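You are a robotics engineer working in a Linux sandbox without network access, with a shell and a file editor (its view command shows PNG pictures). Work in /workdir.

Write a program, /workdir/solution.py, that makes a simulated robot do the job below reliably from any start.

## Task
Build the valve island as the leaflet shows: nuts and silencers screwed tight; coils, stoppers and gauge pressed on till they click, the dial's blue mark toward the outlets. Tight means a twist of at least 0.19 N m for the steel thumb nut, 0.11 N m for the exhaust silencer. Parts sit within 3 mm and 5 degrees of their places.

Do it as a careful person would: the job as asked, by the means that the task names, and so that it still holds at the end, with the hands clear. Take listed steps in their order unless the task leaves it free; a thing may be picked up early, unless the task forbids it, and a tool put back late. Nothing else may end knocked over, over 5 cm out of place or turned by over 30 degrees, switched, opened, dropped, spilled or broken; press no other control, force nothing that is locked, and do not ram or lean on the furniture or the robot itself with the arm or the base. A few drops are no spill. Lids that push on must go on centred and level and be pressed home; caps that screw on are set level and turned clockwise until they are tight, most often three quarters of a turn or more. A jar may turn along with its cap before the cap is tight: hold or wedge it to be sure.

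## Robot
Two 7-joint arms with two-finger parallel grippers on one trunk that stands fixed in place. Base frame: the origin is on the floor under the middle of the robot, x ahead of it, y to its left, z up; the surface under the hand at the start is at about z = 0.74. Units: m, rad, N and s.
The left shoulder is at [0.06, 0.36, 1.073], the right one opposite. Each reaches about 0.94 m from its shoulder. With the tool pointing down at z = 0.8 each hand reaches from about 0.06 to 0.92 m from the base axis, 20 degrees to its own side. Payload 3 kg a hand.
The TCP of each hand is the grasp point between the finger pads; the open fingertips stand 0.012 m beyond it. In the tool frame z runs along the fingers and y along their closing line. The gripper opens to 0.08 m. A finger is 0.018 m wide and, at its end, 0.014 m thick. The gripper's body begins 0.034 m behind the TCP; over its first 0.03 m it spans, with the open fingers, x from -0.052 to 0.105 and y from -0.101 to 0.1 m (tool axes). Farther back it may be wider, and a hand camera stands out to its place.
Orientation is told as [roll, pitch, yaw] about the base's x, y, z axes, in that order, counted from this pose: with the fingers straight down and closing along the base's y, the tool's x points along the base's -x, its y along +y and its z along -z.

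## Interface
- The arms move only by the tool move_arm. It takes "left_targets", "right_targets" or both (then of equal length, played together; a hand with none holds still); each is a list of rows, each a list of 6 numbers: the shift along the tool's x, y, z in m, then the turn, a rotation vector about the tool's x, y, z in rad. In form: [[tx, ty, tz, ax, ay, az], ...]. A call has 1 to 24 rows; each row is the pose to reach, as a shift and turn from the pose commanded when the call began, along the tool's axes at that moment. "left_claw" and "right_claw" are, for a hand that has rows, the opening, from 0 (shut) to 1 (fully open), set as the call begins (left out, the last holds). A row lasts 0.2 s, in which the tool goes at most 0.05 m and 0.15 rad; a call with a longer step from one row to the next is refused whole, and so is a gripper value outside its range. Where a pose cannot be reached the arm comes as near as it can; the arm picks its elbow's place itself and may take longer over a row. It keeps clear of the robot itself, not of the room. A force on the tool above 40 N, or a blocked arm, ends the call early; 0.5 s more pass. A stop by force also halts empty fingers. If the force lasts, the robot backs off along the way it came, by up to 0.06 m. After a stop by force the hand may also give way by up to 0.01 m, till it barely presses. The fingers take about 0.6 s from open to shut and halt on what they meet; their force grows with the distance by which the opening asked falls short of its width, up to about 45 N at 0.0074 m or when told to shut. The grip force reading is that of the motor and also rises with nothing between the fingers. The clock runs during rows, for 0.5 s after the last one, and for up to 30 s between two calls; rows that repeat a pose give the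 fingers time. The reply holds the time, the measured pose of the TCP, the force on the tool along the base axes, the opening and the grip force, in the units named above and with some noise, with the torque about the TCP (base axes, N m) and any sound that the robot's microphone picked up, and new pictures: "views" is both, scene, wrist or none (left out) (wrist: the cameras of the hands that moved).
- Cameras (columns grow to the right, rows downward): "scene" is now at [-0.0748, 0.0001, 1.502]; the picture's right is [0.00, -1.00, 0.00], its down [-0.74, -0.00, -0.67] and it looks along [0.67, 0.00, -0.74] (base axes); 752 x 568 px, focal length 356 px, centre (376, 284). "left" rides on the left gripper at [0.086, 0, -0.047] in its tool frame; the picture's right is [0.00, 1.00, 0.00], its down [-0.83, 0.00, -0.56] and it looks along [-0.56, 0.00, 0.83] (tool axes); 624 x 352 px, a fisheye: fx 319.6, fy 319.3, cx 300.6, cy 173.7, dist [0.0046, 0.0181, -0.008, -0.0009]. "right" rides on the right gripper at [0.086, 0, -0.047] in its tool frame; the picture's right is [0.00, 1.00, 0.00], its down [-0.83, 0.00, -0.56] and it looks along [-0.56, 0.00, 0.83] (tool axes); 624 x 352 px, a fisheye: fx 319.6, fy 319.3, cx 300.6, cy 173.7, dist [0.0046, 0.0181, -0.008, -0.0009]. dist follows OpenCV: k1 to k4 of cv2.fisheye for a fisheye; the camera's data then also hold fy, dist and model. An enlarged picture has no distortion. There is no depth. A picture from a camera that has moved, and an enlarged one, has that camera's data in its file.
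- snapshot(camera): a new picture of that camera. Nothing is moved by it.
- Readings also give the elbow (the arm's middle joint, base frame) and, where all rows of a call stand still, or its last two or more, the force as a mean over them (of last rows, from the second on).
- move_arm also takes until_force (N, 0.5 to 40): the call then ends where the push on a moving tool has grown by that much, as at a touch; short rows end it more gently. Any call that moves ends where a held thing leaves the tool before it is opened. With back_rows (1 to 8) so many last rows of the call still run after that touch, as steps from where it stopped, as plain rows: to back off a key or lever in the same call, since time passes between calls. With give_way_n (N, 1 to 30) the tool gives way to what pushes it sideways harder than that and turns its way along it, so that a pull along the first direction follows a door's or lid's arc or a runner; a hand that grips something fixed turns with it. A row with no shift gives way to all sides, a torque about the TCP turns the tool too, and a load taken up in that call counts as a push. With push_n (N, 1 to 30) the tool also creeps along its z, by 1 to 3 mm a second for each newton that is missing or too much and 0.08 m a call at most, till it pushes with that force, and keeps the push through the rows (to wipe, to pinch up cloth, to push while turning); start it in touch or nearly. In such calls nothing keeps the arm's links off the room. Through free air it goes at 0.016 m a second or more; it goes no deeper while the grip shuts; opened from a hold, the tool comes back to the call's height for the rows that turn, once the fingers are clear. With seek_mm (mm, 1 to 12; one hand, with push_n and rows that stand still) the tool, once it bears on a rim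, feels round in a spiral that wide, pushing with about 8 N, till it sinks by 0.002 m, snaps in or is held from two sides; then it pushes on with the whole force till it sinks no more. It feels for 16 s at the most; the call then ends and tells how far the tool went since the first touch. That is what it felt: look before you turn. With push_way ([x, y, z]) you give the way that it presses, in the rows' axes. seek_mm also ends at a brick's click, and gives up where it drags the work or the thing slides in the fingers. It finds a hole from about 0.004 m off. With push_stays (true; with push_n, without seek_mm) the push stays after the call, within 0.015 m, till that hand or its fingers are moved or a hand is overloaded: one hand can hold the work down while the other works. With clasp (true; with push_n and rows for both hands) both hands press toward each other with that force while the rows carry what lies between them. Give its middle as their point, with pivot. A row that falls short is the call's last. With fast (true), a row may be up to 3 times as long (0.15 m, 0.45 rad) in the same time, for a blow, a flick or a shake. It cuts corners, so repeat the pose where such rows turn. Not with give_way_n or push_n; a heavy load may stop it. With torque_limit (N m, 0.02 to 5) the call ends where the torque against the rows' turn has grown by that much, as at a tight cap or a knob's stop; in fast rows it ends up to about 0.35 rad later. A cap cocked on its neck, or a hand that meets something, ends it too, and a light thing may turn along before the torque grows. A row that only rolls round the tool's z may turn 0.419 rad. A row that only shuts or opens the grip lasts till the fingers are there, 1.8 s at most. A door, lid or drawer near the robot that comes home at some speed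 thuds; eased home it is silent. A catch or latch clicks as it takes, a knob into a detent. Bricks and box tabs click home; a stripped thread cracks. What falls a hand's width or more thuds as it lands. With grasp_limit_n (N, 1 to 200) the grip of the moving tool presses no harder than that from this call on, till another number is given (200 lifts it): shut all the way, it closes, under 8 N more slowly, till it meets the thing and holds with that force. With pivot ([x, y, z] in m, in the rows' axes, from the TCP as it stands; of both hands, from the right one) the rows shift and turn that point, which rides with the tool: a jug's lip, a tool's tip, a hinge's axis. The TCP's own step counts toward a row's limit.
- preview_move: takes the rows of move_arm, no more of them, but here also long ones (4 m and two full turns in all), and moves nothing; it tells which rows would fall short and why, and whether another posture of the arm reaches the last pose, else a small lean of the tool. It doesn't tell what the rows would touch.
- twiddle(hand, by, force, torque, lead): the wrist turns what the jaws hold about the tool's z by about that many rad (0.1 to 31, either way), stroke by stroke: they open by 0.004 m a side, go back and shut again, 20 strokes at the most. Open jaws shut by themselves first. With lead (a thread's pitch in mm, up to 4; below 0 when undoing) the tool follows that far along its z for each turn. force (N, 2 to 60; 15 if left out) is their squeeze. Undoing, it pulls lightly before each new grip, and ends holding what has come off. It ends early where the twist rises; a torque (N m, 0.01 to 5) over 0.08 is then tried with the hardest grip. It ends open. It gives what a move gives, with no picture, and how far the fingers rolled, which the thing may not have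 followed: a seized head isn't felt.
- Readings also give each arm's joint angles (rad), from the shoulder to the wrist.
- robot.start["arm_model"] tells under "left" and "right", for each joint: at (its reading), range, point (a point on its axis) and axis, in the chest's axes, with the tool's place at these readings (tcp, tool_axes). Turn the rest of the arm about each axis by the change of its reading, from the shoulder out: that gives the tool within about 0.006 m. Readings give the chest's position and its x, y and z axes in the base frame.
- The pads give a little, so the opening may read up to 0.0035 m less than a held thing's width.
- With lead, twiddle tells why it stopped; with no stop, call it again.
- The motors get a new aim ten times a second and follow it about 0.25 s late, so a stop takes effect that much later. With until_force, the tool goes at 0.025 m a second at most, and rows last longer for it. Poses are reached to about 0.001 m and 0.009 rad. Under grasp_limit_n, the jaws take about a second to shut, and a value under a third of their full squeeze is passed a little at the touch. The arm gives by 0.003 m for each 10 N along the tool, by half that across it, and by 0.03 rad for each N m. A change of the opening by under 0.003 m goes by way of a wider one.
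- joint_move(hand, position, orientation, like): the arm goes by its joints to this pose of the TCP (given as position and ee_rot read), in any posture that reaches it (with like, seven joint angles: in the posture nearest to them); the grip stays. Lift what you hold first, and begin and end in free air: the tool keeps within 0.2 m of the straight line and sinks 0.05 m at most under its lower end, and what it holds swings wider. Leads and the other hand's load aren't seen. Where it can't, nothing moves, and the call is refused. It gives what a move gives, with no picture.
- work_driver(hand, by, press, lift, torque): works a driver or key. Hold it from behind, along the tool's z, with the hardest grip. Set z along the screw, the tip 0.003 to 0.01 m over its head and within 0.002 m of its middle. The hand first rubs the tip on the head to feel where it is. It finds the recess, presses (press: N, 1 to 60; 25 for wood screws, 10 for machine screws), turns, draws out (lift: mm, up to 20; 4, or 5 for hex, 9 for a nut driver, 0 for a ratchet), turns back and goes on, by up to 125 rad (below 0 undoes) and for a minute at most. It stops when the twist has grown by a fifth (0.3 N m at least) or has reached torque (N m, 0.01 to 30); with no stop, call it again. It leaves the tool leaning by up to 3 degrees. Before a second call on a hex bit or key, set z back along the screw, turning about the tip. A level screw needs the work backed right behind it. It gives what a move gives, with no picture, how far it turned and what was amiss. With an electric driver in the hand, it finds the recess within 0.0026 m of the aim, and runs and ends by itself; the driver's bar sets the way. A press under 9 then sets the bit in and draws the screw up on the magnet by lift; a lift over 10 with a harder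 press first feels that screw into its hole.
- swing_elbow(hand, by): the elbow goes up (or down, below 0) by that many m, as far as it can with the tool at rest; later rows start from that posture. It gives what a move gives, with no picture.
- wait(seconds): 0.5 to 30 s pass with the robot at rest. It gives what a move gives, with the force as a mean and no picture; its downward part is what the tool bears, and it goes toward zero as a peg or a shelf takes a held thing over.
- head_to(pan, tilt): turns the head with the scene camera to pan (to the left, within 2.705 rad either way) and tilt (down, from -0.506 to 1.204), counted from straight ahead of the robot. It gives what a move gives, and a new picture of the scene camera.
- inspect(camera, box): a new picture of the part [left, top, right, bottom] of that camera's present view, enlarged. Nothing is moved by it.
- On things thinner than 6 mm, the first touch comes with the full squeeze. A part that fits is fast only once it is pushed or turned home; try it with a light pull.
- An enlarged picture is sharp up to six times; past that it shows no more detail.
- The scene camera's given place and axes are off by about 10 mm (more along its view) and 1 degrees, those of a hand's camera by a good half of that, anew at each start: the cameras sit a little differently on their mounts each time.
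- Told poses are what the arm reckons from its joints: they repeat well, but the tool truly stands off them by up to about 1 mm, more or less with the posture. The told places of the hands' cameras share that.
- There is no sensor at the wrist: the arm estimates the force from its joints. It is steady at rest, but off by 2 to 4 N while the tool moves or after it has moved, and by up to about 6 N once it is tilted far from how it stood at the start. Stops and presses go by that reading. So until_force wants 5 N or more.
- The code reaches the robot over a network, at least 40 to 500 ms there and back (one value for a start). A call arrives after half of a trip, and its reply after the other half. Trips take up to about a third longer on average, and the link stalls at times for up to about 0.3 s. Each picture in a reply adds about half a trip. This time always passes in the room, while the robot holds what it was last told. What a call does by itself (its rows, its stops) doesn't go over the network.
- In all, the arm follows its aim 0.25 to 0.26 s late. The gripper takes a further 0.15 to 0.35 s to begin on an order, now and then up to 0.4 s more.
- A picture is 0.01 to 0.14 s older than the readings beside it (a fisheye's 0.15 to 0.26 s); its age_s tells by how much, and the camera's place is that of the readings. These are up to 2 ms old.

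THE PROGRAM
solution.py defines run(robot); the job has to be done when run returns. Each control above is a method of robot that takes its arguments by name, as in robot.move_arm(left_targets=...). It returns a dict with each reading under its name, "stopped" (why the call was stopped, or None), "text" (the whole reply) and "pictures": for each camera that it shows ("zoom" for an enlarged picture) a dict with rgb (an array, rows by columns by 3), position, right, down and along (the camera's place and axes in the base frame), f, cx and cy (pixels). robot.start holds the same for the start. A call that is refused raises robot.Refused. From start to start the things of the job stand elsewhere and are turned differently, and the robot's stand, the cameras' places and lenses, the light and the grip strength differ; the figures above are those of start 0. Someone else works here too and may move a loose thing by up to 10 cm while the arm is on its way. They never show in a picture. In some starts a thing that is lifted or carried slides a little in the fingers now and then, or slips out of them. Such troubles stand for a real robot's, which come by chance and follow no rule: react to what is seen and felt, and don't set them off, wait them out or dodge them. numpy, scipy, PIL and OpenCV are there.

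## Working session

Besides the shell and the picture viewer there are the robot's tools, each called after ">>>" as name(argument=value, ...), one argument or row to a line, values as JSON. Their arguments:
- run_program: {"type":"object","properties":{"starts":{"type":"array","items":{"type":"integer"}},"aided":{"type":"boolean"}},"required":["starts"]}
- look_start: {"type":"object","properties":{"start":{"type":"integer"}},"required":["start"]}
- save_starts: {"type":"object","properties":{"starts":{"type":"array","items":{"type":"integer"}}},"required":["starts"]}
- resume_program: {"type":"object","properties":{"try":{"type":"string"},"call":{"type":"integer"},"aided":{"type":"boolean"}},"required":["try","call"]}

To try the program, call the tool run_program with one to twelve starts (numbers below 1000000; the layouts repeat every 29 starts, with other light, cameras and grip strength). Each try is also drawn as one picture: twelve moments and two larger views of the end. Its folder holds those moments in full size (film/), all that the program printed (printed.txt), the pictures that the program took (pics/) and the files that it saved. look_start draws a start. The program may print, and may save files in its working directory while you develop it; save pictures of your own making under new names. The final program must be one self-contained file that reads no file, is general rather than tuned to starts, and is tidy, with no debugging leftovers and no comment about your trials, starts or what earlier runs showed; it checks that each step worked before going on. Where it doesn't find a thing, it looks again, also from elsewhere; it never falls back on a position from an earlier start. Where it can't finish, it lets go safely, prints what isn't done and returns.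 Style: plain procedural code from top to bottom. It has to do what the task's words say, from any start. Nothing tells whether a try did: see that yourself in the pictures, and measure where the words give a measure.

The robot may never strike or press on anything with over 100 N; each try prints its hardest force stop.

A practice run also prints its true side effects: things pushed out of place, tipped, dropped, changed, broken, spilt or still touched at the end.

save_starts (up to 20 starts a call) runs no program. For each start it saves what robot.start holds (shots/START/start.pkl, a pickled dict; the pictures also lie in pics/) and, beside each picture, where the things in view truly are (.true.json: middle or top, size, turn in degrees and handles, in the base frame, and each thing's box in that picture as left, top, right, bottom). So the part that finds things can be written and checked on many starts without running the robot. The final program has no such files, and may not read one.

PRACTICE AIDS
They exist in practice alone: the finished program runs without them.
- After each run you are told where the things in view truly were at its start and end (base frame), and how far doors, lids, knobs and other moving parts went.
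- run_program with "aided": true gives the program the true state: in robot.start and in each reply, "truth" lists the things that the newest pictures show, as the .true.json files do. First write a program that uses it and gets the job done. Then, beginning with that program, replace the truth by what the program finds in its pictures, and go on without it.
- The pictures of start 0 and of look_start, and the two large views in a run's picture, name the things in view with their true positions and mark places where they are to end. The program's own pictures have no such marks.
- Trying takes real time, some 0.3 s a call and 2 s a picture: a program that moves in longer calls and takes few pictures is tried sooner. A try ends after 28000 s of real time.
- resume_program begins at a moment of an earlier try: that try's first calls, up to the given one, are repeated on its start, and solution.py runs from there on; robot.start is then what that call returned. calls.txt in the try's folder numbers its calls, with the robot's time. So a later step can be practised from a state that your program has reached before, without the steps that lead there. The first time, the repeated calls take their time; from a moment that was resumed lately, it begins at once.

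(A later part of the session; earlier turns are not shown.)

```bash
cd /workdir; cat src/c_vision.py
```

```text
# ---------------------------------------------------------------- pictures

def as_view(camera, picture):
    """A picture with its camera's told pose, and the hands as they stood."""
    pose = frame(picture["position"], np.c_[picture["right"], picture["down"], picture["along"]])
    pose[:3, :3] = Rotation.from_matrix(pose[:3, :3]).as_matrix()
    return SimpleNamespace(camera=camera, rgb=picture["rgb"], told=pose, f=picture["f"], maps={},
                           light=cv2.GaussianBlur((picture["rgb"] / np.float32(255)) ** 2.2, (0, 0), 0.7),
                           centre=np.array([picture["cx"], picture["cy"]]) - 0.5,
                           tool=dict(S.tool), width=dict(S.width))


def eye_pose(view):
    """The camera's pose, corrected for how it sits on its mount."""
    return view.told @ twist(S.mount[view.camera])


def project(view, points):
    """Pixels of points given in the camera's own frame."""
    return view.centre + view.f * points[..., :2] / np.maximum(points[..., 2:], 1e-3)


def pixels_of(view, points):
    return project(view, moved(inverse(eye_pose(view)), points))


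def rays_through(view, pixels):
    local = np.c_[(pixels - view.centre) / view.f, np.ones(len(pixels))]
    return unit(local) @ eye_pose(view)[:3, :3].T


def photograph(camera, target, radius):
    """An enlarged picture of the ball of this radius round the target."""
    lens = S.lens[camera]
    pose = (S.tool[camera] @ lens.pose if camera in HANDS else lens.pose) @ twist(S.mount[camera])
    local = moved(inverse(pose), np.array([target]))[0]
    angle = np.arctan2(length(local[:2]), local[2])
    spread = np.arcsin(min(radius / length(local), 0.6))
    if camera in HANDS:
        middle, half = lens.centre + lens.f * angle * unit(local[:2]), lens.f * spread * np.ones(2)
    else:
        middle, half = project(lens, local), lens.f * radius / local[2] * lens.size / lens.size[0]
    half = np.minimum(half * max(1, lens.size[0] / 12 / half[0]), lens.size / 2)
    middle = np.clip(middle, half, lens.size - half)
    box = np.r_[middle - half, middle + half].round().astype(int).tolist()
    return as_view(camera, S.robot.inspect(camera=camera, box=box)["pictures"]["zoom"])


def sample(image, pixels):
    """Image values at pixels (a, b, 2), interpolated; zero outside the image."""
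    return cv2.remap(image, pixels.astype(np.float32), None, cv2.INTER_LINEAR)


def in_view(view, pixels, border=3):
    return ((pixels > border) & (pixels < np.array(view.rgb.shape[1::-1]) - border - 1)).all(-1)


def hand_solids(width):
    """Blocks that cover the hand as cameras see it."""
    half = width / 2 / MM
    solids = [block(x, y, z, "hand") for x, y, z, _ in HAND_BODY if x[0] < 0] + [drum(-300, -100, 75, 75, "hand")]
    for side in (-1, 1):
        for x, y, z in ((10, (0, 16.5), (-10, 13)), (12, (1, 23), (-20, -10)), (13, (8, 30), (-40, -20))):
            solids.append(block((-x, x), sorted(side * (half + np.array(y))), z, "hand"))
    return solids


def bodies_in(view, without=()):
    """The hands and the known things, as the ray caster wants them."""
    hands = [(hand_solids(view.width[hand]), view.tool[hand]) for hand in HANDS]
    return hands + [(SOLIDS[t.kind], t.pose) for t in S.things if t.pose is not None and t not in without]


# ---------------------------------------------------------------- searching by colour

def ramp(values, none, full):
    return np.clip((values - none) / (full - none), 0, 1)


def half_size_rays(view):
    """Rays through the pixels of the view at half its size, and that size."""
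    rows, columns = np.array(view.rgb.shape[:2]) // 2
    v, u = grid(np.arange(rows), np.arange(columns))
    return rays_through(view, 2.0 * np.c_[u, v] + 0.5), (rows, columns)


def tones(view):
    """Logarithmic colours of the view at half its size."""
    return np.log(cv2.resize(view.light, None, fx=0.5, fy=0.5, interpolation=cv2.INTER_AREA) + 0.004) / 2.2


def balance(views):
    """Take the bare table as the measure of a camera's brightness and colour cast."""
    samples = []
    for view in views:
        eye, rays = eye_pose(view)[:3, 3], half_size_rays(view)[0][::7]
        spots = eye + rays * (TABLE - eye[2]) / np.minimum(rays[:, 2:], -1e-6)
        bare = (abs(spots[:, :2] - [0.58, 0.05]) < [0.25, 0.5]).all(1) & (cast(bodies_in(view), eye, rays)[1] < 0)
        samples.append(tones(view).reshape(-1, 3)[::7][bare])
        view.maps.clear()
    S.white[views[0].camera] = np.median(np.vstack(samples), 0)


def likeness(tone):
    """For each paint, how much colours (as tones less the table's) look like it, from 0 to 1."""
    level = tone.mean(-1)
    red, blue = tone[..., 0] - tone[..., 1] - 0.08, tone[..., 2] - tone[..., 1] - 0.1
    strength, hue = np.hypot(red, blue), np.arctan2(blue, red) / DEG

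    def hues(low, high, least):
        return ramp(hue, low - 3, low + 3) * ramp(hue, high + 3, high - 3) * ramp(strength, 0.8 * least, 1.2 * least)

    grey = ramp(red + blue, -0.13, -0.09) * ramp(strength, 0.2, 0.13)
    pale = grey * ramp(level, -1.2, -0.8)
    return {"blue": hues(90, 170, 0.22), "red": hues(-24, 20, 0.3), "green": hues(-170, -100, 0.2),
            "orange": hues(-66, -26, 0.35) * ramp(red, 0.32, 0.42),
            "brown": hues(-74, -50, 0.33) * ramp(red, 0.5, 0.4), "brass": hues(-100, -68, 0.3),
            "beige": hues(-105, -30, 0.11) * ramp(strength, 0.36, 0.28),
            "black": ramp(level, -0.65, -0.95) * ramp(strength, 0.3, 0.2),
            "white": pale, "steel": pale, "tinted": 1 - grey,
            "table": (1 - grey) * ramp(strength, 0.24, 0.18) * ramp(level, -1.2, -0.8)}


def pixel_size(view):
    """Metres of the table that a pixel spans in the middle of a view."""
    eye = eye_pose(view)
    return (eye[2, 3] - TABLE) / max(-eye[2, 2], 0.3) / view.f


def paint_maps(view):
    """Likeness maps of a view. Steel that mirrors the ground looks dull: a shade darker than its surroundings."""
    if not view.maps:
        tone = tones(view) - S.white[view.camera]
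        level = np.clip(160 + 100 * tone.mean(-1), 0, 255).astype(np.uint8)
        around = cv2.medianBlur(level, 2 * min(int(15 * MM / pixel_size(view)) + 1, 100) + 1)
        view.maps = likeness(tone)
        view.maps["dull"] = ramp(around - level.astype(float), 3, 14) * ramp(level.astype(float), 30, 60)
    return view.maps


def clues(view, without=()):
    """Per paint, a map from -1 (surely not) to 1 (surely); it is 0 where known things explain the picture."""
    maps = paint_maps(view)
    rays, size = half_size_rays(view)
    paints = cast(bodies_in(view, without), eye_pose(view)[:3, 3], rays)[2].reshape(size)
    explained = np.zeros(size, np.float32)
    for paint in set(np.unique(paints)) - {"", "beige", "green"}:
        near = cv2.dilate((paints == paint).astype(np.uint8), np.ones((5, 5), np.uint8))
        explained = np.maximum(explained, near * (np.minimum(2 * maps[paint], 1) if paint in maps else 1))
    return {paint: np.pad((2 * alike - 1) * (1 - explained), 1).astype(np.float32) for paint, alike in maps.items()}


def evidence(kind, poses, views, maps):
    """For each pose, the area (mm2) that looks as the model says less that which does not; and the whole area."""
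    model = shape(kind)
    total, whole = np.zeros(len(poses)), np.zeros(len(poses))
    for view, clue in zip(views, maps):
        local = (inverse(eye_pose(view)) @ poses).astype(np.float32)
        sight = unit((moved(local, model.middle[None]) @ local[:, :3, :3])[:, 0])
        facing = sight @ model.normals.T
        areas = model.shown[np.argmax(sight @ SIGHTLINES.T, 1)] * np.maximum(-facing, 0) / MM ** 2
        for paint in set(model.paints) & set(clue):
            mine = model.paints == paint
            pixels = project(view, moved(local, model.points[mine].astype(np.float32))) / 2 + 0.75
            area, signs = areas[:, mine], sample(clue[paint], pixels)
            if paint == "steel":
                rising = poses[:, 2, :3] @ model.normals[mine].T
                mirrors_ceiling = (poses[:, 2, :3] * sight).sum(1)[:, None] - 2 * facing[:, mine] * rising > 0.1
                area = area * np.where(mirrors_ceiling, 1, 0.4)
                signs = np.where(mirrors_ceiling, signs, sample(clue["dull"], pixels))
            total += (area * signs).sum(1)
            whole += (area * in_view(view, 2 * pixels + 0.5, -1)).sum(1)
    return total, whole


def ground():
    """Height map of what loose things can rest on."""
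    return height_map([S.manifold] + S.mats + fitted()).reshape(-1)


def rested(kind, poses, heights):
    """The poses, raised or lowered till the thing touches the ground."""
    points = moved(poses.astype(np.float32), shape(kind).hull)
    return shift(z=(heights[map_cell(points)] - points[..., 2]).max(1)) @ poses


def climb(kind, poses, spread, views, maps, heights=None, rounds=12):
    """From a crowd of poses, climb in random steps (mm, degrees) to the pose with the best evidence."""
    middle = shift(*shape(kind).middle)
    for _ in range(rounds):
        poses = poses if heights is None else rested(kind, poses, heights)
        total, whole = evidence(kind, poses, views, maps)
        order = np.argsort(-total)
        best = SimpleNamespace(pose=poses[order[0]], total=total[order[0]],
                               share=total[order[0]] / max(whole[order[0]], 50))
        parents = poses[np.repeat(order[:15], 10)] @ middle
        steps = S.random.normal(size=(150, 6)) * (S.random.random((150, 6)) < 0.6) * 0.08 ** S.random.random((150, 1))
        steps[:50:10] = 0
        places = shift(*parents[:, :3, 3].T)
        poses = places @ twist(steps * spread * MM_DEG) @ inverse(places) @ parents @ inverse(middle)
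    return best


# ---------------------------------------------------------------- fitting edges

def model_edges(kind, eye):
    """Sharp edges of a model, and the outlines of its round bodies for an eye in its frame."""
    points, tangents = [shape(kind).edges], [shape(kind).tangents]
    for solid in SOLIDS[kind]:
        if solid.radii and solid.exact and solid.high[2] - solid.low[2] > 2 * MM:
            middle = (solid.low + solid.high) * [0.5, 0.5, 0]
            off = (eye - middle)[:2]
            half = np.arccos(min(1, solid.radii[0] / length(off)))
            z = cells(solid.low[2], solid.high[2], shape(kind).spacing / 2.5)
            for angle in np.arctan2(off[1], off[0]) + np.array([-half, half]):
                out = np.array([np.cos(angle), np.sin(angle), 0])
                radius = np.interp(z, [solid.low[2], solid.high[2]], solid.radii)
                points.append(middle + np.outer(radius, out) + np.outer(z, UP))
                way = (solid.high[2] - solid.low[2]) * UP + np.diff(solid.radii) * out
                tangents.append(np.tile(unit(way), (len(z), 1)))
    return np.vstack(points), np.vstack(tangents)


def visible_edges(view, thing, pose, without=()):
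    """Edge points of a thing that a view should show, their pixels, normals and the paints on both sides."""
    eye = eye_pose(view)[:3, 3]
    points, tangents = model_edges(thing.kind, moved(inverse(pose), eye[None])[0])
    world = moved(pose, points)
    pixels = pixels_of(view, world)
    along = pixels_of(view, moved(pose, points + 0.1 * MM * tangents)) - pixels
    distance = length(world - eye)
    keep = np.flatnonzero(in_view(view, pixels, 6) & (length(along) > 0.025 * MM * view.f / distance))
    points, pixels, distance = points[keep], pixels[keep], distance[keep]
    normals = unit(along[keep])[:, ::-1] * [1, -1]
    bodies = [(SOLIDS[thing.kind], pose)] + bodies_in(view, [thing, *without])
    rays = [rays_through(view, pixels + step * normals) for step in (-1.5, 0, 1.5)]
    depth, body, paint, facing = (a.reshape((3, len(keep)) + a.shape[1:]) for a in cast(bodies, eye, np.vstack(rays)))
    depth = np.minimum(depth, (TABLE - eye[2]) / np.minimum(rays[1][:, 2], -1e-6) + MM * (body == 0))
    own = body[::2] == 0
    in_front = (depth[1] > distance - 1.2 * MM) & (own | (depth[::2] > distance + 2 * MM)).all(0)
    crease = (paint[0] != paint[2]) | ((facing[0] * facing[2]).sum(1) < 0.6) | (own[0] != own[1])
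    keep = in_front & crease & own.any(0)
    return SimpleNamespace(points=points[keep], pixels=pixels[keep], normals=normals[keep],
                           paints=np.where(body < 0, "table", paint)[::2, keep].T)


def measure_edges(view, edges, reach):
    """Shift of each edge point, along its normal, to the best step in colour, and how clear that step is."""
    steps = np.arange(-2 * reach - 6, 2 * reach + 7) / 2
    across = edges.pixels[:, None] + steps[:, None] * edges.normals[:, None]
    along = (edges.normals[:, ::-1] * [1, -1])[:, None]
    colours = sum(sample(view.light, across + k * along) for k in (-1, 0, 1)) / 3
    level = (colours[:, 2:-8] + colours[:, 8:-2]).mean(2) / 2 + 0.03
    change = colours[:, 6:-4] - colours[:, 4:-6]
    usual = unit(colours.mean(1, keepdims=True) + 0.01)
    shading = (change * usual).sum(2)
    slope = np.hypot(shading, 3 * length(change - shading[..., None] * usual))
    fitting = np.zeros_like(slope)
    for paint, alike in likeness(np.log(colours + 0.004) / 2.2 - S.white[view.camera]).items():
        expected = (edges.paints[:, 1] == paint) * 1.0 - (edges.paints[:, 0] == paint)
        fitting += expected[:, None] * (alike[:, 10:] - alike[:, :-10]) / 2
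    peaks = np.pad((slope[:, 1:-1] >= slope[:, :-2]) & (slope[:, 1:-1] > slope[:, 2:]), ((0, 0), (1, 1)))
    worth = peaks * np.sqrt(slope / level) * np.exp(2 * fitting - 0.7 * (steps[5:-5] / reach) ** 2)
    rows, best = np.arange(len(slope)), np.argmax(worth[:, 1:-1], 1) + 1
    before, top, after = (slope[rows, best + k] for k in (-1, 0, 1))
    offset = steps[5 + best] + peaks[rows, best] * (before - after) / np.minimum(before - 2 * top + after, -1e-9) / 4
    return offset, (peaks * ramp(slope / level, 0.04, 0.2) * ramp(fitting, -0.6, 0.25))[rows, best]


def fit_edges(thing, views, placing, sigmas, reaches, x, without=()):
    """Least-squares fit of a thing's edges to views.

    placing(x) gives the thing's pose in each view's camera frame; x has the prior spreads sigmas.
    The search for edges narrows through the reaches (metres). Returns x and the share of edges found.
    """
    for reach in reaches:
        found = []
        for view, local in zip(views, placing(x)):
            edges = visible_edges(view, thing, eye_pose(view) @ local, without)
            for valve in fitted("valve") if thing is S.manifold else ():
                more = visible_edges(view, valve, eye_pose(view) @ local @ valve.seat)
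                more.points = moved(valve.seat, more.points)
                edges = SimpleNamespace(**{key: np.concatenate([vars(edges)[key], vars(more)[key]])
                                           for key in vars(edges)})
            scale = view.f / length(local[:3, 3])
            edges.reach = int(np.clip(reach * scale, 2, 40))
            edges.offset, edges.clear = measure_edges(view, edges, edges.reach) if len(edges.points) else ([], [])
            edges.sigma = np.hypot(0.35, 0.1 * MM * scale)
            found.append(edges)

        def misses(x):
            return np.concatenate([(((project(view, moved(local, e.points)) - e.pixels) * e.normals).sum(1) - e.offset)
                                   / e.sigma for view, local, e in zip(views, placing(x), found)])

        clear = np.concatenate([e.clear for e in found])
        widest = np.concatenate([np.full(len(e.points), e.reach / e.sigma) for e in found])
        now = misses(x)
        jacobian = np.stack([(misses(x + 1e-6 * d) - now) / 1e-6 for d in np.eye(len(x))], 1)
        step = np.zeros_like(x)
        for narrowing in (0.6, 0.4, 0.3, 0.2, 0.15, 0.1, 0.1):
            left = now + jacobian @ step
            weight = 0.1 * clear / (1 + (left / np.maximum(narrowing * widest, 1.5)) ** 2) ** 2
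            normal = jacobian.T @ (jacobian * weight[:, None]) + np.diag(sigmas ** -2.0)
            step = -np.linalg.solve(normal, jacobian.T @ (weight * now) + x / sigmas ** 2)
        x = x + step
    S.last = found, now + jacobian @ step  # DEV
    return x, (clear * (abs(now + jacobian @ step) < 2.5)).sum() / max(len(clear), 20)


def refine(thing, views, sigmas, reaches, axes=np.eye(4), without=()):
    """Fit a thing's pose to its edges. The spreads (mm, degrees) count about its middle, along the given axes."""
    pivot = frame(middle_of(thing), axes[:3, :3])
    eyes, rest = [inverse(eye_pose(view)) @ pivot for view in views], inverse(pivot) @ thing.pose
    sigmas = np.maximum(sigmas, 1e-3) * MM_DEG
    x, found = fit_edges(thing, views, lambda x: eyes @ twist(x) @ rest, sigmas, np.array(reaches) * MM,
                         np.zeros(6), without)
    thing.pose = pivot @ twist(x) @ rest
    return found


def calibrate(views):
    """Find how a camera sits on its mount from its views of the manifold; a hand's camera also places that."""
    camera, model = views[0].camera, shape("manifold")
    told = np.array([view.told for view in views])
    spread = np.array([6, 6, 6, 0.8, 0.8, 0.8] + ([20, 20, 0.4, 0.05, 0.05, 3] if camera in HANDS else [1e-3] * 6))
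    start = S.manifold.pose
    balance(views)
    seen = []
    for view in views:
        crowd = start @ twist(S.random.normal(size=(300, 6)) * [12, 12, 6, 0, 0, 1] * MM_DEG)
        S.manifold.pose = climb("manifold", crowd, (8, 8, 6, 0, 0, 2), [view], [clues(view, [S.manifold])]).pose
        refine(S.manifold, [view], (8, 8, 8, 1, 1, 2), (4, 2, 1))
        seen.append(pixels_of(view, moved(S.manifold.pose, model.edges[::20])))

    def placing(x):
        play_of_arm = twist(x[12:].reshape(-1, 6)) if len(x) > 12 else np.eye(4)
        return inverse(told @ twist(x[:6]) @ play_of_arm) @ start @ twist(x[6:12])

    def misses(x):
        return np.concatenate([(project(view, moved(local, model.edges[::20])) - pixels).ravel() / 3
                               for view, local, pixels in zip(views, placing(x), seen)])

    sigmas = spread * np.tile(MM_DEG, 2)
    first = least_squares(lambda y: np.r_[misses(y * sigmas), y], np.zeros(12), loss="soft_l1").x * sigmas
    sigmas = np.r_[sigmas, np.tile(np.repeat([0.3, 0.06], 3) * MM_DEG, len(views) * (camera in HANDS))]
    x, found = fit_edges(S.manifold, views, placing, sigmas, np.array([3, 2, 1, 1]) * MM,
                         np.r_[first, np.zeros(len(sigmas) - 12)])
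    S.mount[camera], S.manifold.pose = x[:6], start @ twist(x[6:12])
    balance(views)
    return found


# ---------------------------------------------------------------- finding things

MAIN_PAINT = {"bar": "orange", "valve": "blue", "gauge": "black", "coil": "black", "stopper": "red",
              "silencer": "brown", "nut": "steel"}
LEVEL = np.array([1, 1, 0, 0, 0, 1])


def strewn(count, xs, ys, z, yaw):
    """Level poses at random within these bounds."""
    places = shift(S.random.uniform(*xs, count), S.random.uniform(*ys, count), z)
    return places @ turn(z=S.random.uniform(-yaw, yaw, count))


def find_manifold(views):
    """Search the whole bench for the manifold. Tells whether it was found."""
    maps = [clues(view, [S.manifold] + fitted()) for view in views]
    best = None
    for attempt in range(8):
        crowd = strewn(5000, (0.3, 0.9), (-0.3, 0.35), TABLE + PLATE, np.pi)
        find = climb("manifold", crowd, 20 * LEVEL, views, maps, rounds=20)
        about_turn = find.pose @ shift(y=-28 * MM) @ turn(z=np.pi) @ shift(y=28 * MM)
        rivals = np.array([find.pose, about_turn])[:, None] @ shift(x=0.04 * np.arange(-2, 3))
        find = climb("manifold", np.repeat(rivals.reshape(-1, 4, 4), 2, 0), 8 * LEVEL, views, maps)
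        best = find if best is None or find.total > best.total else best
        if attempt and best.share > 0.78:
            break
    S.manifold.pose = best.pose
    return best.share > 0.5


def find_bench(wide):
    """Place the mats and the leaflet from one wide view. Tells whether all were found."""
    maps = [clues(wide)]
    finds = [climb("left mat", strewn(600, (0.5, 0.9), (0, 0.6), TABLE, 0.1), 12 * LEVEL, [wide], maps),
             climb("right mat", strewn(600, (0.5, 0.9), (-0.6, 0), TABLE, 0.1), 12 * LEVEL, [wide], maps),
             climb("leaflet foot", strewn(1500, (0.7, 1), (-0.3, 0.3), TABLE, 0) @ turn(y=LEAFLET_LEAN), 8 * LEVEL,
                   [wide], maps)]
    for thing, find in zip(S.mats + [S.leaflet], finds):
        thing.pose = find.pose
    return min(find.share for find in finds) > 0.3


def seeds(kind, views, maps, count):
    """Places on the bench where the views show unexplained patches of a part's main paint."""
    found = []
    for view, clue in zip(views, maps):
        eye = eye_pose(view)[:3, 3]
        size = 2.5 * MM / pixel_size(view)
        patches = cv2.GaussianBlur(np.maximum(clue[MAIN_PAINT[kind]], 0), (0, 0), max(size, 1))
        rows, columns = np.nonzero((patches == cv2.dilate(patches, np.ones((7, 7)))) & (patches > 0.15))
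        rays = rays_through(view, 2.0 * np.c_[columns, rows] - 1.5)
        steep = np.maximum(-rays[:, 2], 1e-6)
        depth = np.minimum(cast(bodies_in(view)[2:], eye, rays)[0], (eye[2] - TABLE) / steep)
        spots = eye + rays * (depth - 0.015 / steep)[:, None]
        found += [(-strength, *spot) for strength, spot in zip(patches[rows, columns], spots)]
    spots = []
    for _, *spot in sorted(found):
        on_table = (abs(spot[:2] - bench_middle()) < abs(WALLS) - [0.04, 0.07]).all() and spot[2] < TABLE + 0.1
        if on_table and all(length(spot - other) > shape(kind).radius for other in spots):
            spots.append(np.array(spot))
    return spots[:count]


def share_of(thing, views, maps):
    """How much of a thing's visible surface has the right colour, less the part that has not."""
    total, whole = evidence(thing.kind, thing.pose[None], views, maps)
    return total[0] / max(whole[0], 50)


def guesses(kind, spot, views, maps, heights):
    """For each way that a part may rest near a spot, its best pose there and how well that fits; the best first."""
    model, count = shape(kind), 500
    ways = [(0, 0, 0.12), (0, 4 if kind == "bar" else 14, 0)]
    if kind != "bar":
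        ways += [(90, 6, 0), (180, 12 * (kind == "valve"), -0.04)]
    results = []
    for angle, play, favour in ways:
        scatter_mm = S.random.normal(size=(count, 6)) * ([model.radius / 2.5 / MM] * 2 + [0, play, play, 0])
        crowd = shift(*spot) @ twist(scatter_mm * MM_DEG) @ turn(z=S.random.uniform(0, 2 * np.pi, count))
        crowd = crowd @ turn(y=angle * DEG) @ turn(z=S.random.integers(0, 4, count) * np.pi / 2) @ shift(*-model.middle)
        steps = (model.radius / 4 / MM,) * 2 + (0, play / 2, play / 2, 20 if kind in ("valve", "bar") else 40)
        best = climb(kind, crowd, steps, views, maps, heights)
        twins = [np.eye(4)]
        if kind == "valve":
            twins.append(turn(z=np.pi))
        elif angle == 90:
            twins.append(shift(z=model.height) @ turn(x=np.pi))
        for twin in twins if best.share > 0.1 else ():
            trial = Thing(kind, best.pose @ twin)
            edges = refine(trial, views, (3, 3, 1, play / 3, play / 3, 5), (2.5, 1.5, 1))
            total, whole = evidence(kind, trial.pose[None], views, maps)
            results.append(SimpleNamespace(pose=trial.pose, edges=edges, total=total[0], play=play,
                                           share=total[0] / max(whole[0], 50), worth=edges + favour))
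    for result in results:
        result.worth += result.total / max(max(r.total for r in results), 1)
    return sorted(results, key=lambda result: -result.worth)


def convincing(share, edges):
    return share > 0.25 and edges > 0.35 and share + edges > 0.9


def sees(view, point, border=10):
    return in_view(view, pixels_of(view, np.array([point])), border)[0]


def survey(views):
    """Look in the views for the parts whose place is not known."""
    heights = ground()
    for kind in MAIN_PAINT:
        while lost := [part for part in loose(kind) if part.pose is None]:
            maps = [clues(view) for view in views]
            finds = []
            for spot in seeds(kind, views, maps, 2 * len(lost) + (8 if kind in ("gauge", "nut") else 2)):
                showing = [k for k, view in enumerate(views) if sees(view, spot, 0)]
                if showing:
                    finds += guesses(kind, spot, [views[k] for k in showing], [maps[k] for k in showing], heights)[:1]
            S.finds = getattr(S, "finds", []) + [(kind, f) for f in finds]  # DEV
            taken = [place for place, other in S.mirages if other == kind and views[0].camera == "scene"]
            missing = len(lost)
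            for find in sorted(finds, key=lambda find: -find.share - find.edges):
                middle = middle_of(Thing(kind, find.pose))
                apart = all(length(middle - place) > min(1.5 * shape(kind).radius, 0.05) for place in taken)
                if lost and apart and convincing(find.share, find.edges):
                    lost.pop().pose = find.pose
                    taken.append(middle)
            if len(lost) == missing:
                break


def mark_angle(gauge, views):
    """Turn about the gauge's axis from where its model has the blue mark to where the views show it, or None."""
    radius, angle = np.meshgrid(np.linspace(4, 17, 27) * MM, circle(180))
    dial = np.stack([radius * np.sin(angle), -radius * np.cos(angle), 0 * radius + shape("gauge").height], -1)
    points = moved(gauge.pose, dial.reshape(-1, 3))
    pull = 0
    for view in views:
        to_eye = eye_pose(view)[:3, 3] - points
        open_air = cast(bodies_in(view, [gauge]), points[0] + to_eye[0], -unit(to_eye))[0] > length(to_eye)
        tone = np.log(sample(view.light, pixels_of(view, points).reshape(180, 27, 2)) + 0.004) / 2.2
        blue = likeness(tone - S.white[view.camera])["blue"] * open_air.reshape(180, 27) * radius
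        facing = unit(to_eye[0]) @ gauge.pose[:3, 2]
        direction = (blue * radius * np.exp(1j * angle)).sum() / (radius ** 2).sum()
        if facing > 0.2 and abs(direction) > 0.005:
            pull += direction * (facing * view.f / length(to_eye[0])) ** 2
    return np.angle(pull) if pull else None
```

```bash
cd /workdir; cat src/d_arm.py src/e_look.py
```

```text
# ---------------------------------------------------------------- arm kinematics

def arm_frames(hand, joints):
    """Tool poses, joint axes and joint places for joint angles (n, 7)."""
    model = S.arm_model[hand]
    rotation = np.tile(np.eye(3), (len(joints), 1, 1))
    offset = np.tile(S.chest, (len(joints), 1))
    axes, places = [], []
    for axis, point, angle in zip(model.axis, model.point, (joints - model.at).T):
        axes.append(rotation @ axis)
        places.append(rotation @ point + offset)
        cross = np.cross(np.eye(3), axis)
        angle = angle[:, None, None]
        rotation = rotation @ (np.eye(3) + np.sin(angle) * cross + (1 - np.cos(angle)) * (cross @ cross))
        offset = places[-1] - rotation @ point
    tool = frame(rotation @ model.tcp + offset, rotation @ model.tool_axes.T)
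    return tool, np.stack(axes, 1), np.stack(places, 1)


def joint_room(hand):
    """Usable joint ranges: short of the stops and of the fully stretched elbow."""
    low, high = S.arm_model[hand].range.T + np.array([[0.1], [-0.1]])
    low[3] = 0.53
    return low, high


def solve_from(hand, goals, joints):
    """Damped least-squares inverse kinematics from given first guesses."""
    low, high = joint_room(hand)
    joints = np.clip(joints, low, high)
    busy = np.arange(len(goals))
    reached = np.zeros(len(goals), bool)
    for step in range(45):
        now = joints[busy]
        tool, axes, places = arm_frames(hand, now)
        miss = goals[busy, :3, 3] - tool[:, :3, 3]
        skew = untwist(goals[busy] @ inverse(tool))[:, 3:]
        error = np.concatenate([miss, 0.3 * skew], 1)
        reached[busy] = length(error) < 0.4 * MM
        jacobian = np.concatenate([np.cross(axes, tool[:, None, :3, 3] - places), 0.3 * axes], 2)
        relax = np.maximum(low + 0.35 - now, 0) - np.maximum(now - high + 0.35, 0)
        relax[:, 2] -= 0.15 * now[:, 2]
        relax *= step < 15
        error -= (relax[:, None] @ jacobian)[:, 0]
        jacobian *= np.where((now <= low) | (now >= high), 0.3, 1)[..., None]
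        square = np.swapaxes(jacobian, 1, 2) @ jacobian + 1e-4 * np.eye(6)
        change = (jacobian @ np.linalg.solve(square, error[..., None]))[..., 0] + relax
        change *= np.minimum(1, 0.5 / np.maximum(abs(change).max(1), 1e-9))[:, None]
        go_on = ~reached[busy] | (step < 12)
        joints[busy[go_on]] = np.clip(now + change, low, high)[go_on]
        busy = busy[go_on]
        if not len(busy):
            break
    return joints, reached


def posture_cost(hand, joints):
    """Near zero for an easy posture; grows near the stops and with a swung elbow."""
    low, high = joint_room(hand)
    near_stop = np.maximum(0, 0.4 - np.minimum(joints - low, high - joints)) / 0.4
    return (near_stop ** 2).sum(1) + 0.5 * joints[:, 2] ** 2 + 0.1 * joints[:, 4] ** 2


def postures(hand, goals):
    """Joint angles for each goal and their cost, which is infinite out of reach."""
    model = S.arm_model[hand]
    best, cost = np.tile(model.at, (len(goals), 1)), np.full(len(goals), np.inf)
    away = goals[:, :3, 3] - shoulder(hand)
    wrist = length(away - 0.207 * goals[:, :3, 2])
    guess = np.tile([0, 0.5, 0, 1.7, 0, 0.9, 0], (len(goals), 1))
    guess[:, 0] = np.arctan2(away[:, 1], away[:, 0]) * model.axis[0, 2]
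    tool, axes, _ = arm_frames(hand, guess)
    roll = (untwist(goals @ inverse(tool))[:, 3:] * axes[:, 6]).sum(1)
    middle = model.range[6].mean()
    roll = wrapped(roll - middle)
    for swing, other_way in ((0, 0), (0, 1), (0.9, 0), (-0.9, 0)):
        todo = np.flatnonzero((cost > 1) & (wrist < 0.81) & ((abs(roll) > 2.2) | (not other_way)))
        if not len(todo):
            continue
        guess[:, 6] = middle + roll - other_way * 2 * np.pi * np.sign(roll)
        guess[:, 2], guess[:, 4] = swing, -swing
        joints, reached = solve_from(hand, goals[todo], guess[todo])
        new = np.where(reached & arm_is_clear(hand, joints), posture_cost(hand, joints), np.inf)
        better = new < cost[todo]
        best[todo[better]], cost[todo[better]] = joints[better], new[better]
    return best, cost


# ---------------------------------------------------------------- keeping clear

MAP_CORNER = np.array([0.1, -1.0])
MAP_SIZE = (1200, 2000)
MARGINS = (1, 2, 4, 7, 12)


def map_cell(points):
    """Flat index of the 1 mm map cell under each point."""
    row = np.clip(((points[..., 0] - MAP_CORNER[0]) / MM).astype(int), 0, MAP_SIZE[0] - 1)
    column = np.clip(((points[..., 1] - MAP_CORNER[1]) / MM).astype(int), 0, MAP_SIZE[1] - 1)
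    return row * MAP_SIZE[1] + column


def height_map(things):
    heights = np.full(MAP_SIZE, TABLE, np.float32)
    for thing in things:
        if thing.pose is not None:
            points = moved(thing.pose, shape(thing.kind).skin)
            np.maximum.at(heights.reshape(-1), map_cell(points), points[:, 2].astype(np.float32))
    return cv2.morphologyEx(heights, cv2.MORPH_CLOSE, np.ones((3, 3), np.uint8))


def bench_middle():
    return (S.mats[0].pose[:2, 3] + S.mats[1].pose[:2, 3]) / 2


def shoulder(hand):
    return S.chest + S.arm_model[hand].point[0]


def chart(without=()):
    """Make the height map of the bench, and copies of it widened by each margin."""
    heights = height_map([t for t in S.things if t not in without])
    if S.leaflet.pose is not None:
        back, right = ((bench_middle() + WALLS - MAP_CORNER) / MM).astype(int)
        heights[back:], heights[:, :max(right, 0)] = 2.0, 2.0
    S.heights = heights.reshape(-1)
    S.widened = [cv2.dilate(heights, cv2.getStructuringElement(cv2.MORPH_ELLIPSE, (2 * m + 1,) * 2)).reshape(-1)
                 for m in MARGINS]
    S.roomy = cv2.dilate(heights, np.ones((41, 41), np.uint8)).reshape(-1)


def box_points(x, y, z, spacing):
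    """Points on the faces, edges and corners of a box given in millimetres."""
    axes = [np.linspace(a, b, max(2, int(np.ceil((b - a) / spacing)) + 1)) for a, b in (x, y, z)]
    points = np.stack(grid(*axes), 1)
    outer = ((points == points.min(0)) | (points == points.max(0))).any(1)
    return points[outer] * MM


def hand_points(opening, closing):
    """Outline of the hand, with all that the fingers sweep between two openings."""
    outer, inner = opening / 2 / MM, closing / 2 / MM
    finger = np.vstack([box_points((-9, 9), (inner, outer + 15), (-9, 11.5), 6),
                        box_points((-10, 10), (outer + 12, outer + 21), (-18, -17), 7),
                        box_points((-11, 11), (outer + 12, outer + 27), (-27, -25), 7)])
    return np.vstack([finger, finger * [1, -1, 1]] + [box_points(*box) for box in HAND_BODY])


def clearance(poses, points):
    """The widest margin (mm) that points carried by each pose keep sideways; 0 if none."""
    margin = np.zeros(len(poses))
    for first in range(0, len(poses), 200):
        world = moved(poses[first:first + 200].astype(np.float32), points.astype(np.float32))
        cell = map_cell(world)
        for width, heights in zip(MARGINS, S.widened):
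            margin[first:first + 200][(world[..., 2] - heights[cell]).min(1) > 0.7 * MM] = width
    return margin


def arm_is_clear(hand, joints):
    """Whether wrist and forearm stay off the bench and the things on it."""
    _, axes, places = arm_frames(hand, joints)
    wrist, elbow = places[:, 5], places[:, 3]
    middles = np.stack([wrist + 0.06 * axes[:, 5], wrist - 0.06 * axes[:, 5], places[:, 6],
                        wrist + 0.3 * (elbow - wrist), wrist + 0.6 * (elbow - wrist), elbow], 1)
    ball = unit(np.array([d for d in zip(*grid([-1, 0, 1], [-1, 0, 1], [-1, 0])) if any(d)], float))
    points = (middles[:, :, None] + 0.06 * ball).reshape(len(joints), -1, 3)
    return (points[..., 2] > S.roomy[map_cell(points)]).all(1)


# ---------------------------------------------------------------- moving

def note(reply):
    """Keep the readings of a reply."""
    for hand in HANDS:
        angles = Rotation.from_euler("xyz", reply[hand + "_ee_rot"]).as_matrix()
        S.tool[hand] = frame(reply[hand + "_position"], angles) @ DOWN
        S.joints[hand] = np.array(reply[hand + "_joint angles"])
        S.width[hand] = reply[hand + "_width"]
        if S.held[hand]:
            S.held[hand].part.pose = S.tool[hand] @ S.held[hand].pose
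    S.heard += [line for line in reply["text"].splitlines() if line.startswith("heard")]
    return reply


def play(hand, poses, opening=None, **options):
    """One call of move_arm through these tool poses. Tracks the commanded pose."""
    options[hand + "_targets"] = untwist(inverse(S.aim[hand]) @ poses).tolist()
    if opening is not None:
        options[hand + "_claw"] = float(np.clip(opening / 0.08, 0, 1))
    reply = note(S.robot.move_arm(**options))
    astray = reply["stopped"] or "push_n" in options or off_goal(hand, poses[-1])
    S.aim[hand] = S.tool[hand] if astray else poses[-1]
    return reply


def trim(hand):
    """In free air, count the tool's standing error toward the commanded pose, so that later moves make up for it."""
    error = untwist(inverse(S.aim[hand]) @ S.tool[hand]).reshape(2, 3)
    gain = np.maximum(0.3, 1 - np.array([0.5 * MM, 0.3 * DEG]) / np.maximum(length(error), 1e-9))
    S.aim[hand] = S.aim[hand] @ twist((error * gain[:, None]).ravel())


def rows_along(way, speed):
    """Even rows along a way of poses, and for each the index of the pose that it has passed."""
    steps = untwist(inverse(way[:-1]) @ way[1:])
    effort = np.r_[0, np.cumsum(np.maximum(length(steps[:, :3]) / speed, length(steps[:, 3:]) / 0.14) + 1e-9)]
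    marks = np.interp(np.linspace(0, effort[-1], int(effort[-1]) + 2)[1:], effort, np.arange(len(way)))
    passed = np.minimum(marks.astype(int), len(steps) - 1)
    return way[passed] @ twist(steps[passed] * (marks - passed)[:, None]), passed


def follow(hand, way, speed=0.046, opening=None, **options):
    """Go along a way of poses and come to rest at its end."""
    while True:
        poses, passed = rows_along(np.concatenate([S.aim[hand][None], way]), speed)
        if len(poses) <= 21:
            return play(hand, np.concatenate([poses, poses[-1:]]), opening, **options)
        reply = play(hand, poses[:20], opening, **options)
        if reply["stopped"] or "out of reach" in reply["text"]:
            return reply
        way = way[passed[19]:]


def off_goal(hand, goal):
    off = untwist(inverse(goal) @ S.tool[hand])
    return length(off[:3]) > 3 * MM or length(off[3:]) > 0.03


def glide(hand, goal, speed=0.046, opening=None):
    """Straight move through free air."""
    reply = follow(hand, goal[None], speed, opening)
    if reply["stopped"] or off_goal(hand, goal):
        raise Trouble(f"the {hand} hand did not arrive ({reply['stopped'] or 'short of its goal'})")
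    trim(hand)


def touch(hand, goal, force=6.0):
    """Slow straight move that ends at a touch. Tells whether it did."""
    return bool(follow(hand, goal[None], 4 * MM, until_force=force)["stopped"])


def set_fingers(hand, opening, force=None, rows=1):
    options = {} if force is None else {"grasp_limit_n": force}
    return play(hand, np.tile(S.aim[hand], (rows, 1, 1)), opening, **options)


def free_way(hand, goal, joints, points):
    """A way to the goal: straight for the joints, and arched as high as it must be."""
    share = np.linspace(0, 1, 61)[1:]
    way = arm_frames(hand, S.joints[hand] + np.outer(share, joints - S.joints[hand]))[0]
    way = way @ blend(np.eye(4), inverse(way[-1]) @ goal, share)
    inward = unit((shoulder(hand) - way[:, :3, 3]) * [1, 1, 0])
    arch = np.minimum(1, np.minimum(share, 1 - share) / 0.15)[:, None]
    best, most = way, -1
    for rise, pull in ((0, 0), (0.03, 0.01), (0.03, 0.06), (0.07, 0.03), (0.07, 0.12), (0.13, 0.1), (0.1, 0.2)):
        arched = frame(arch * (rise * UP + pull * inward)) @ way
        margins = clearance(shift(z=-10 * MM) @ arched, points)
        worth = np.sort(margins)[:12].sum()
        if worth > most:
            best, most = arched, worth
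        if margins.min() >= min(MARGINS[-1], max(margins[[0, -1]].min(), 1)):
            return arched
    return best


def travel(hand, goal, joints=None, opening=None):
    """Take the hand, and what it holds, clear of everything to a pose in free air."""
    if joints is None:
        found, cost = postures(hand, goal[None])
        if np.isinf(cost[0]):
            raise Trouble(f"the {hand} hand cannot reach a pose that it needs")
        joints = found[0]
    other = HANDS[hand == "left"]
    if goal is not PARKED[hand]:
        park(other)
    held = S.held[hand]
    chart(without=[held.part] if held else [])
    points = hand_points(max(S.width[hand], opening or 0), S.width[hand])
    if held:
        points = np.vstack([points, moved(held.pose, shape(held.part.kind).points)])
    reply = follow(hand, free_way(hand, goal, joints, points), opening=opening)
    if reply["stopped"]:
        raise Trouble(f"the {hand} hand was stopped on its way ({reply['stopped']})")
    if off_goal(hand, goal) or abs(S.joints[hand] - joints).max() > 0.7:
        angles = Rotation.from_matrix((goal @ DOWN)[:3, :3]).as_euler("xyz")
        note(S.robot.joint_move(hand=hand, position=goal[:3, 3].tolist(), orientation=angles.tolist(),
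                                like=joints.tolist()))
        S.aim[hand] = S.tool[hand] if off_goal(hand, goal) else goal
        if off_goal(hand, goal):
            raise Trouble(f"the {hand} hand did not arrive")
    trim(hand)


PARKED = {"left": shift(0.36, 0.52, 1.06) @ DOWN, "right": shift(0.37, -0.43, 1.06) @ DOWN}


def park(hand):
    if off_goal(hand, PARKED[hand]):
        travel(hand, PARKED[hand])
# ---------------------------------------------------------------- looking about

def nearest_hand(point):
    return min(HANDS, key=lambda hand: length((point - shoulder(hand))[:2]))


def viewpoints(hand, target, distances, leans, nods=(0,)):
    """Reachable, clear tool poses whose camera sees the target, with their joints and costs."""
    yaw, lean, distance, nod = grid(circle(24), leans, distances, nods)
    poses = turn(z=yaw) @ turn(y=lean) @ DOWN
    eye = poses @ S.lens[hand].pose @ twist(S.mount[hand]) @ turn(x=nod)
    poses[:, :3, 3] = target - eye[:, :3, 3] - distance[:, None] * eye[:, :3, 2]
    chart()
    poses = poses[clearance(shift(z=-0.02) @ poses, hand_points(0.08, 0)) >= MARGINS[-1]]
    joints, cost = postures(hand, poses)
    good = cost < 2
    if not good.any():
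        raise Trouble(f"the {hand} hand finds no place to look from")
    return poses[good], joints[good], cost[good]


def look_down_on(hand, target, distance, radius, next_joints=None):
    """A picture of the target by a hand's camera, from as steep above as is handy."""
    poses, joints, cost = viewpoints(hand, target, (distance, 1.3 * distance), (0, 0.3, 0.6, 0.85))
    eyes = poses @ S.lens[hand].pose
    detour = length(joints - (S.joints[hand] if next_joints is None else next_joints))
    best = np.argmin(cost + 6 * eyes[:, 2, 2] + 6 * length(eyes[:, :3, 3] - target) + 0.3 * detour)
    travel(hand, poses[best], joints[best], opening=0.06)
    return photograph(hand, target, radius)


def calibration_views(hand):
    """Pictures of the manifold from places that differ as much as the arm allows."""
    target = moved(S.manifold.pose, np.array([[0, -20 * MM, 0]]))[0]
    poses, joints, cost = viewpoints(hand, target, (0.22, 0.28, 0.38), (-0.2, 0, 0.3, 0.6), (-0.15, 0.15))
    distance = length((poses @ S.lens[hand].pose)[:, :3, 3] - target)
    traits = np.c_[0.7 * poses[:, :3, 0], poses[:, :3, 2], 7 * distance]
    chosen = [int(np.argmin(cost + 4 * distance + length(poses[:, :3, 2] + UP) + poses[:, 0, 0]))]
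    while len(chosen) < 5:
        novelty = length(traits[:, None] - traits[chosen]).min(1)
        chosen.append(int(np.argmax(novelty - 0.3 * cost - distance)))
    views = []
    for k in sorted(chosen, key=lambda k: -joints[k, 6]):
        travel(hand, poses[k], joints[k])
        views.append(photograph(hand, target, 0.135))
    return views


def wide_view():
    """The whole bench as the head camera sees it, with the hands out of the way."""
    for hand in HANDS:
        park(hand)
    return photograph("scene", [0.68, 0.03, TABLE], 0.66)


def head_views():
    """The bench in three enlarged pictures of the head camera."""
    for hand in HANDS:
        park(hand)
    x, y = bench_middle()
    return [photograph("scene", [x, y + aside, TABLE], 0.31) for aside in (0.38, 0.01, -0.36)]


def follow_manifold():
    for part in fitted():
        part.pose = S.manifold.pose @ part.seat


def survey_bench():
    """Find the furniture of the bench and the manifold, and learn how the three cameras sit."""
    wide = wide_view()
    S.leaflet.pose = S.manifold.pose = S.mats[0].pose = S.mats[1].pose = None
    balance([wide])
    if not (find_bench(wide) and find_manifold([wide])):
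        raise Trouble("the head camera does not show the mats, the leaflet and the manifold")
    for hand in sorted(HANDS, key=lambda hand: hand == nearest_hand(S.manifold.pose[:3, 3])):
        if calibrate(calibration_views(hand)) < 0.6:
            raise Trouble(f"the {hand} camera's pictures of the manifold do not agree")
    views = [wide_view()] + head_views()
    if calibrate(views[::2]) < 0.5:
        raise Trouble("the head camera does not show the manifold where the hands saw it")
    S.leaflet.pose = S.mats[0].pose = S.mats[1].pose = None
    find_bench(views[0])
    balance(views)
    for thing in S.mats + [S.leaflet]:
        refine(thing, views, 5 * LEVEL, (6, 4, 2))
    survey(views[1:])
    sweep(tuple(MAIN_PAINT))


def survey_again():
    """Forget where the loose things were, and find them anew."""
    views = head_views()
    for part in loose():
        part.pose = None
    if not place_manifold(views[1], 6):
        if not find_manifold(views):
            raise Trouble("the head camera does not show the manifold")
        place_manifold(views[1], 6)
    for mat in S.mats:
        maps = [clues(view, [mat]) for view in views]
        crowd = mat.pose @ twist(S.random.normal(size=(300, 6)) * 40 * LEVEL * MM_DEG * [1, 1, 1, 1, 1, 0.3])
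        find = climb(mat.kind, crowd, 8 * LEVEL, views, maps)
        if find.share > share_of(mat, views, maps) + 0.1:
            mat.pose = find.pose
            refine(mat, views, 5 * LEVEL, (6, 4, 2))
    survey(views)


def sweep(kinds):
    """Search the bench with the hands' cameras for as long as a part of these kinds is missing."""
    for x, y in zip(*grid([0.12, -0.14], [0.42, 0.14, -0.14, -0.42])):
        if any(part.pose is None and part.kind in kinds for part in loose()):
            target = np.r_[bench_middle() + [x, y], TABLE]
            survey([look_down_on(nearest_hand(target), target, 0.36, 0.2)])


def place_manifold(view, doubt=3):
    """Fit the manifold, which is known to within the doubt (mm), to a view. Tells whether it is there."""
    before, close = S.manifold.pose, view.camera in HANDS
    for reaches in ((doubt + 1, 2), (1.2, 1)):
        found = refine(S.manifold, [view], (doubt, doubt, 1 * close, 0.1 * close, 0.1 * close, doubt / 3), reaches)
        follow_manifold()
    log("manifold", view.camera, round(found, 2), untwist(inverse(before) @ S.manifold.pose) / MM_DEG)  # DEV
    if found < 0.5:
        S.manifold.pose = before
    S.manifold.pose = frame(S.manifold.pose[:3, 3]) @ turn(z=heading(S.manifold.pose))
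    follow_manifold()
    return found >= 0.5


def locate(part, views):
    """Find a loose part anew, near where it was, in close views. Tells whether it is there."""
    before, spot, part.pose = part.pose, middle_of(part), None
    maps = [clues(view) for view in views]
    finds = guesses(part.kind, spot, views, maps, ground())
    log("locate", part.kind, [(round(tilt(f.pose) / DEG), round(f.share, 2), round(f.edges, 2), round(f.worth, 2)) for f in finds])  # DEV
    if not finds:
        return False
    part.pose, play = finds[0].pose, finds[0].play / 3
    refine(part, views, (2, 2, 2, play, play, 4), (1.5, 1, 0.8))
    edges = refine(Thing(part.kind, part.pose), views[-1:], np.zeros(6), (1,), without=[part])
    if not convincing(share_of(part, views[-1:], maps[-1:]), edges):
        part.pose = None
        return False
    change = inverse(part.pose) @ before
    spin = np.arctan2(change[1, 0] - change[0, 1], change[0, 0] + change[1, 1])
    if part.kind != "valve":
        part.pose = part.pose @ turn(z=np.pi * round(spin / np.pi) if part.kind == "bar" else spin)
    if part.kind == "gauge":
        part.pose = part.pose @ turn(z=mark_angle(part, views) or 0)
    return True


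def shows(view, part):
    """Whether a view has the part whole, and its middle not hidden."""
    eye, middle = eye_pose(view)[:3, 3], middle_of(part)
    distance = length(middle - eye)
    return (sees(view, middle, min(shape(part.kind).radius, 0.025) * view.f / distance)
            and cast(bodies_in(view, [part]), eye, unit(middle - eye)[None])[0][0] > distance)


def review(view, skipped):
    """Check the other loose parts that a close view shows. Tells whether all of them were found."""
    maps = [clues(view, loose())]
    missing = sum(part.pose is None for part in loose())
    for part in loose():
        if part is not skipped and part.pose is not None and shows(view, part):
            trial = Thing(part.kind, part.pose)
            edges = refine(trial, [view], 3 * LEVEL, (3, 1.5), without=[part])
            if edges > 0.55 and convincing(share_of(trial, [view], maps), edges):
                part.pose = trial.pose
            else:
                locate(part, [view])
    survey([view])
    return sum(part.pose is None for part in loose()) <= missing
```

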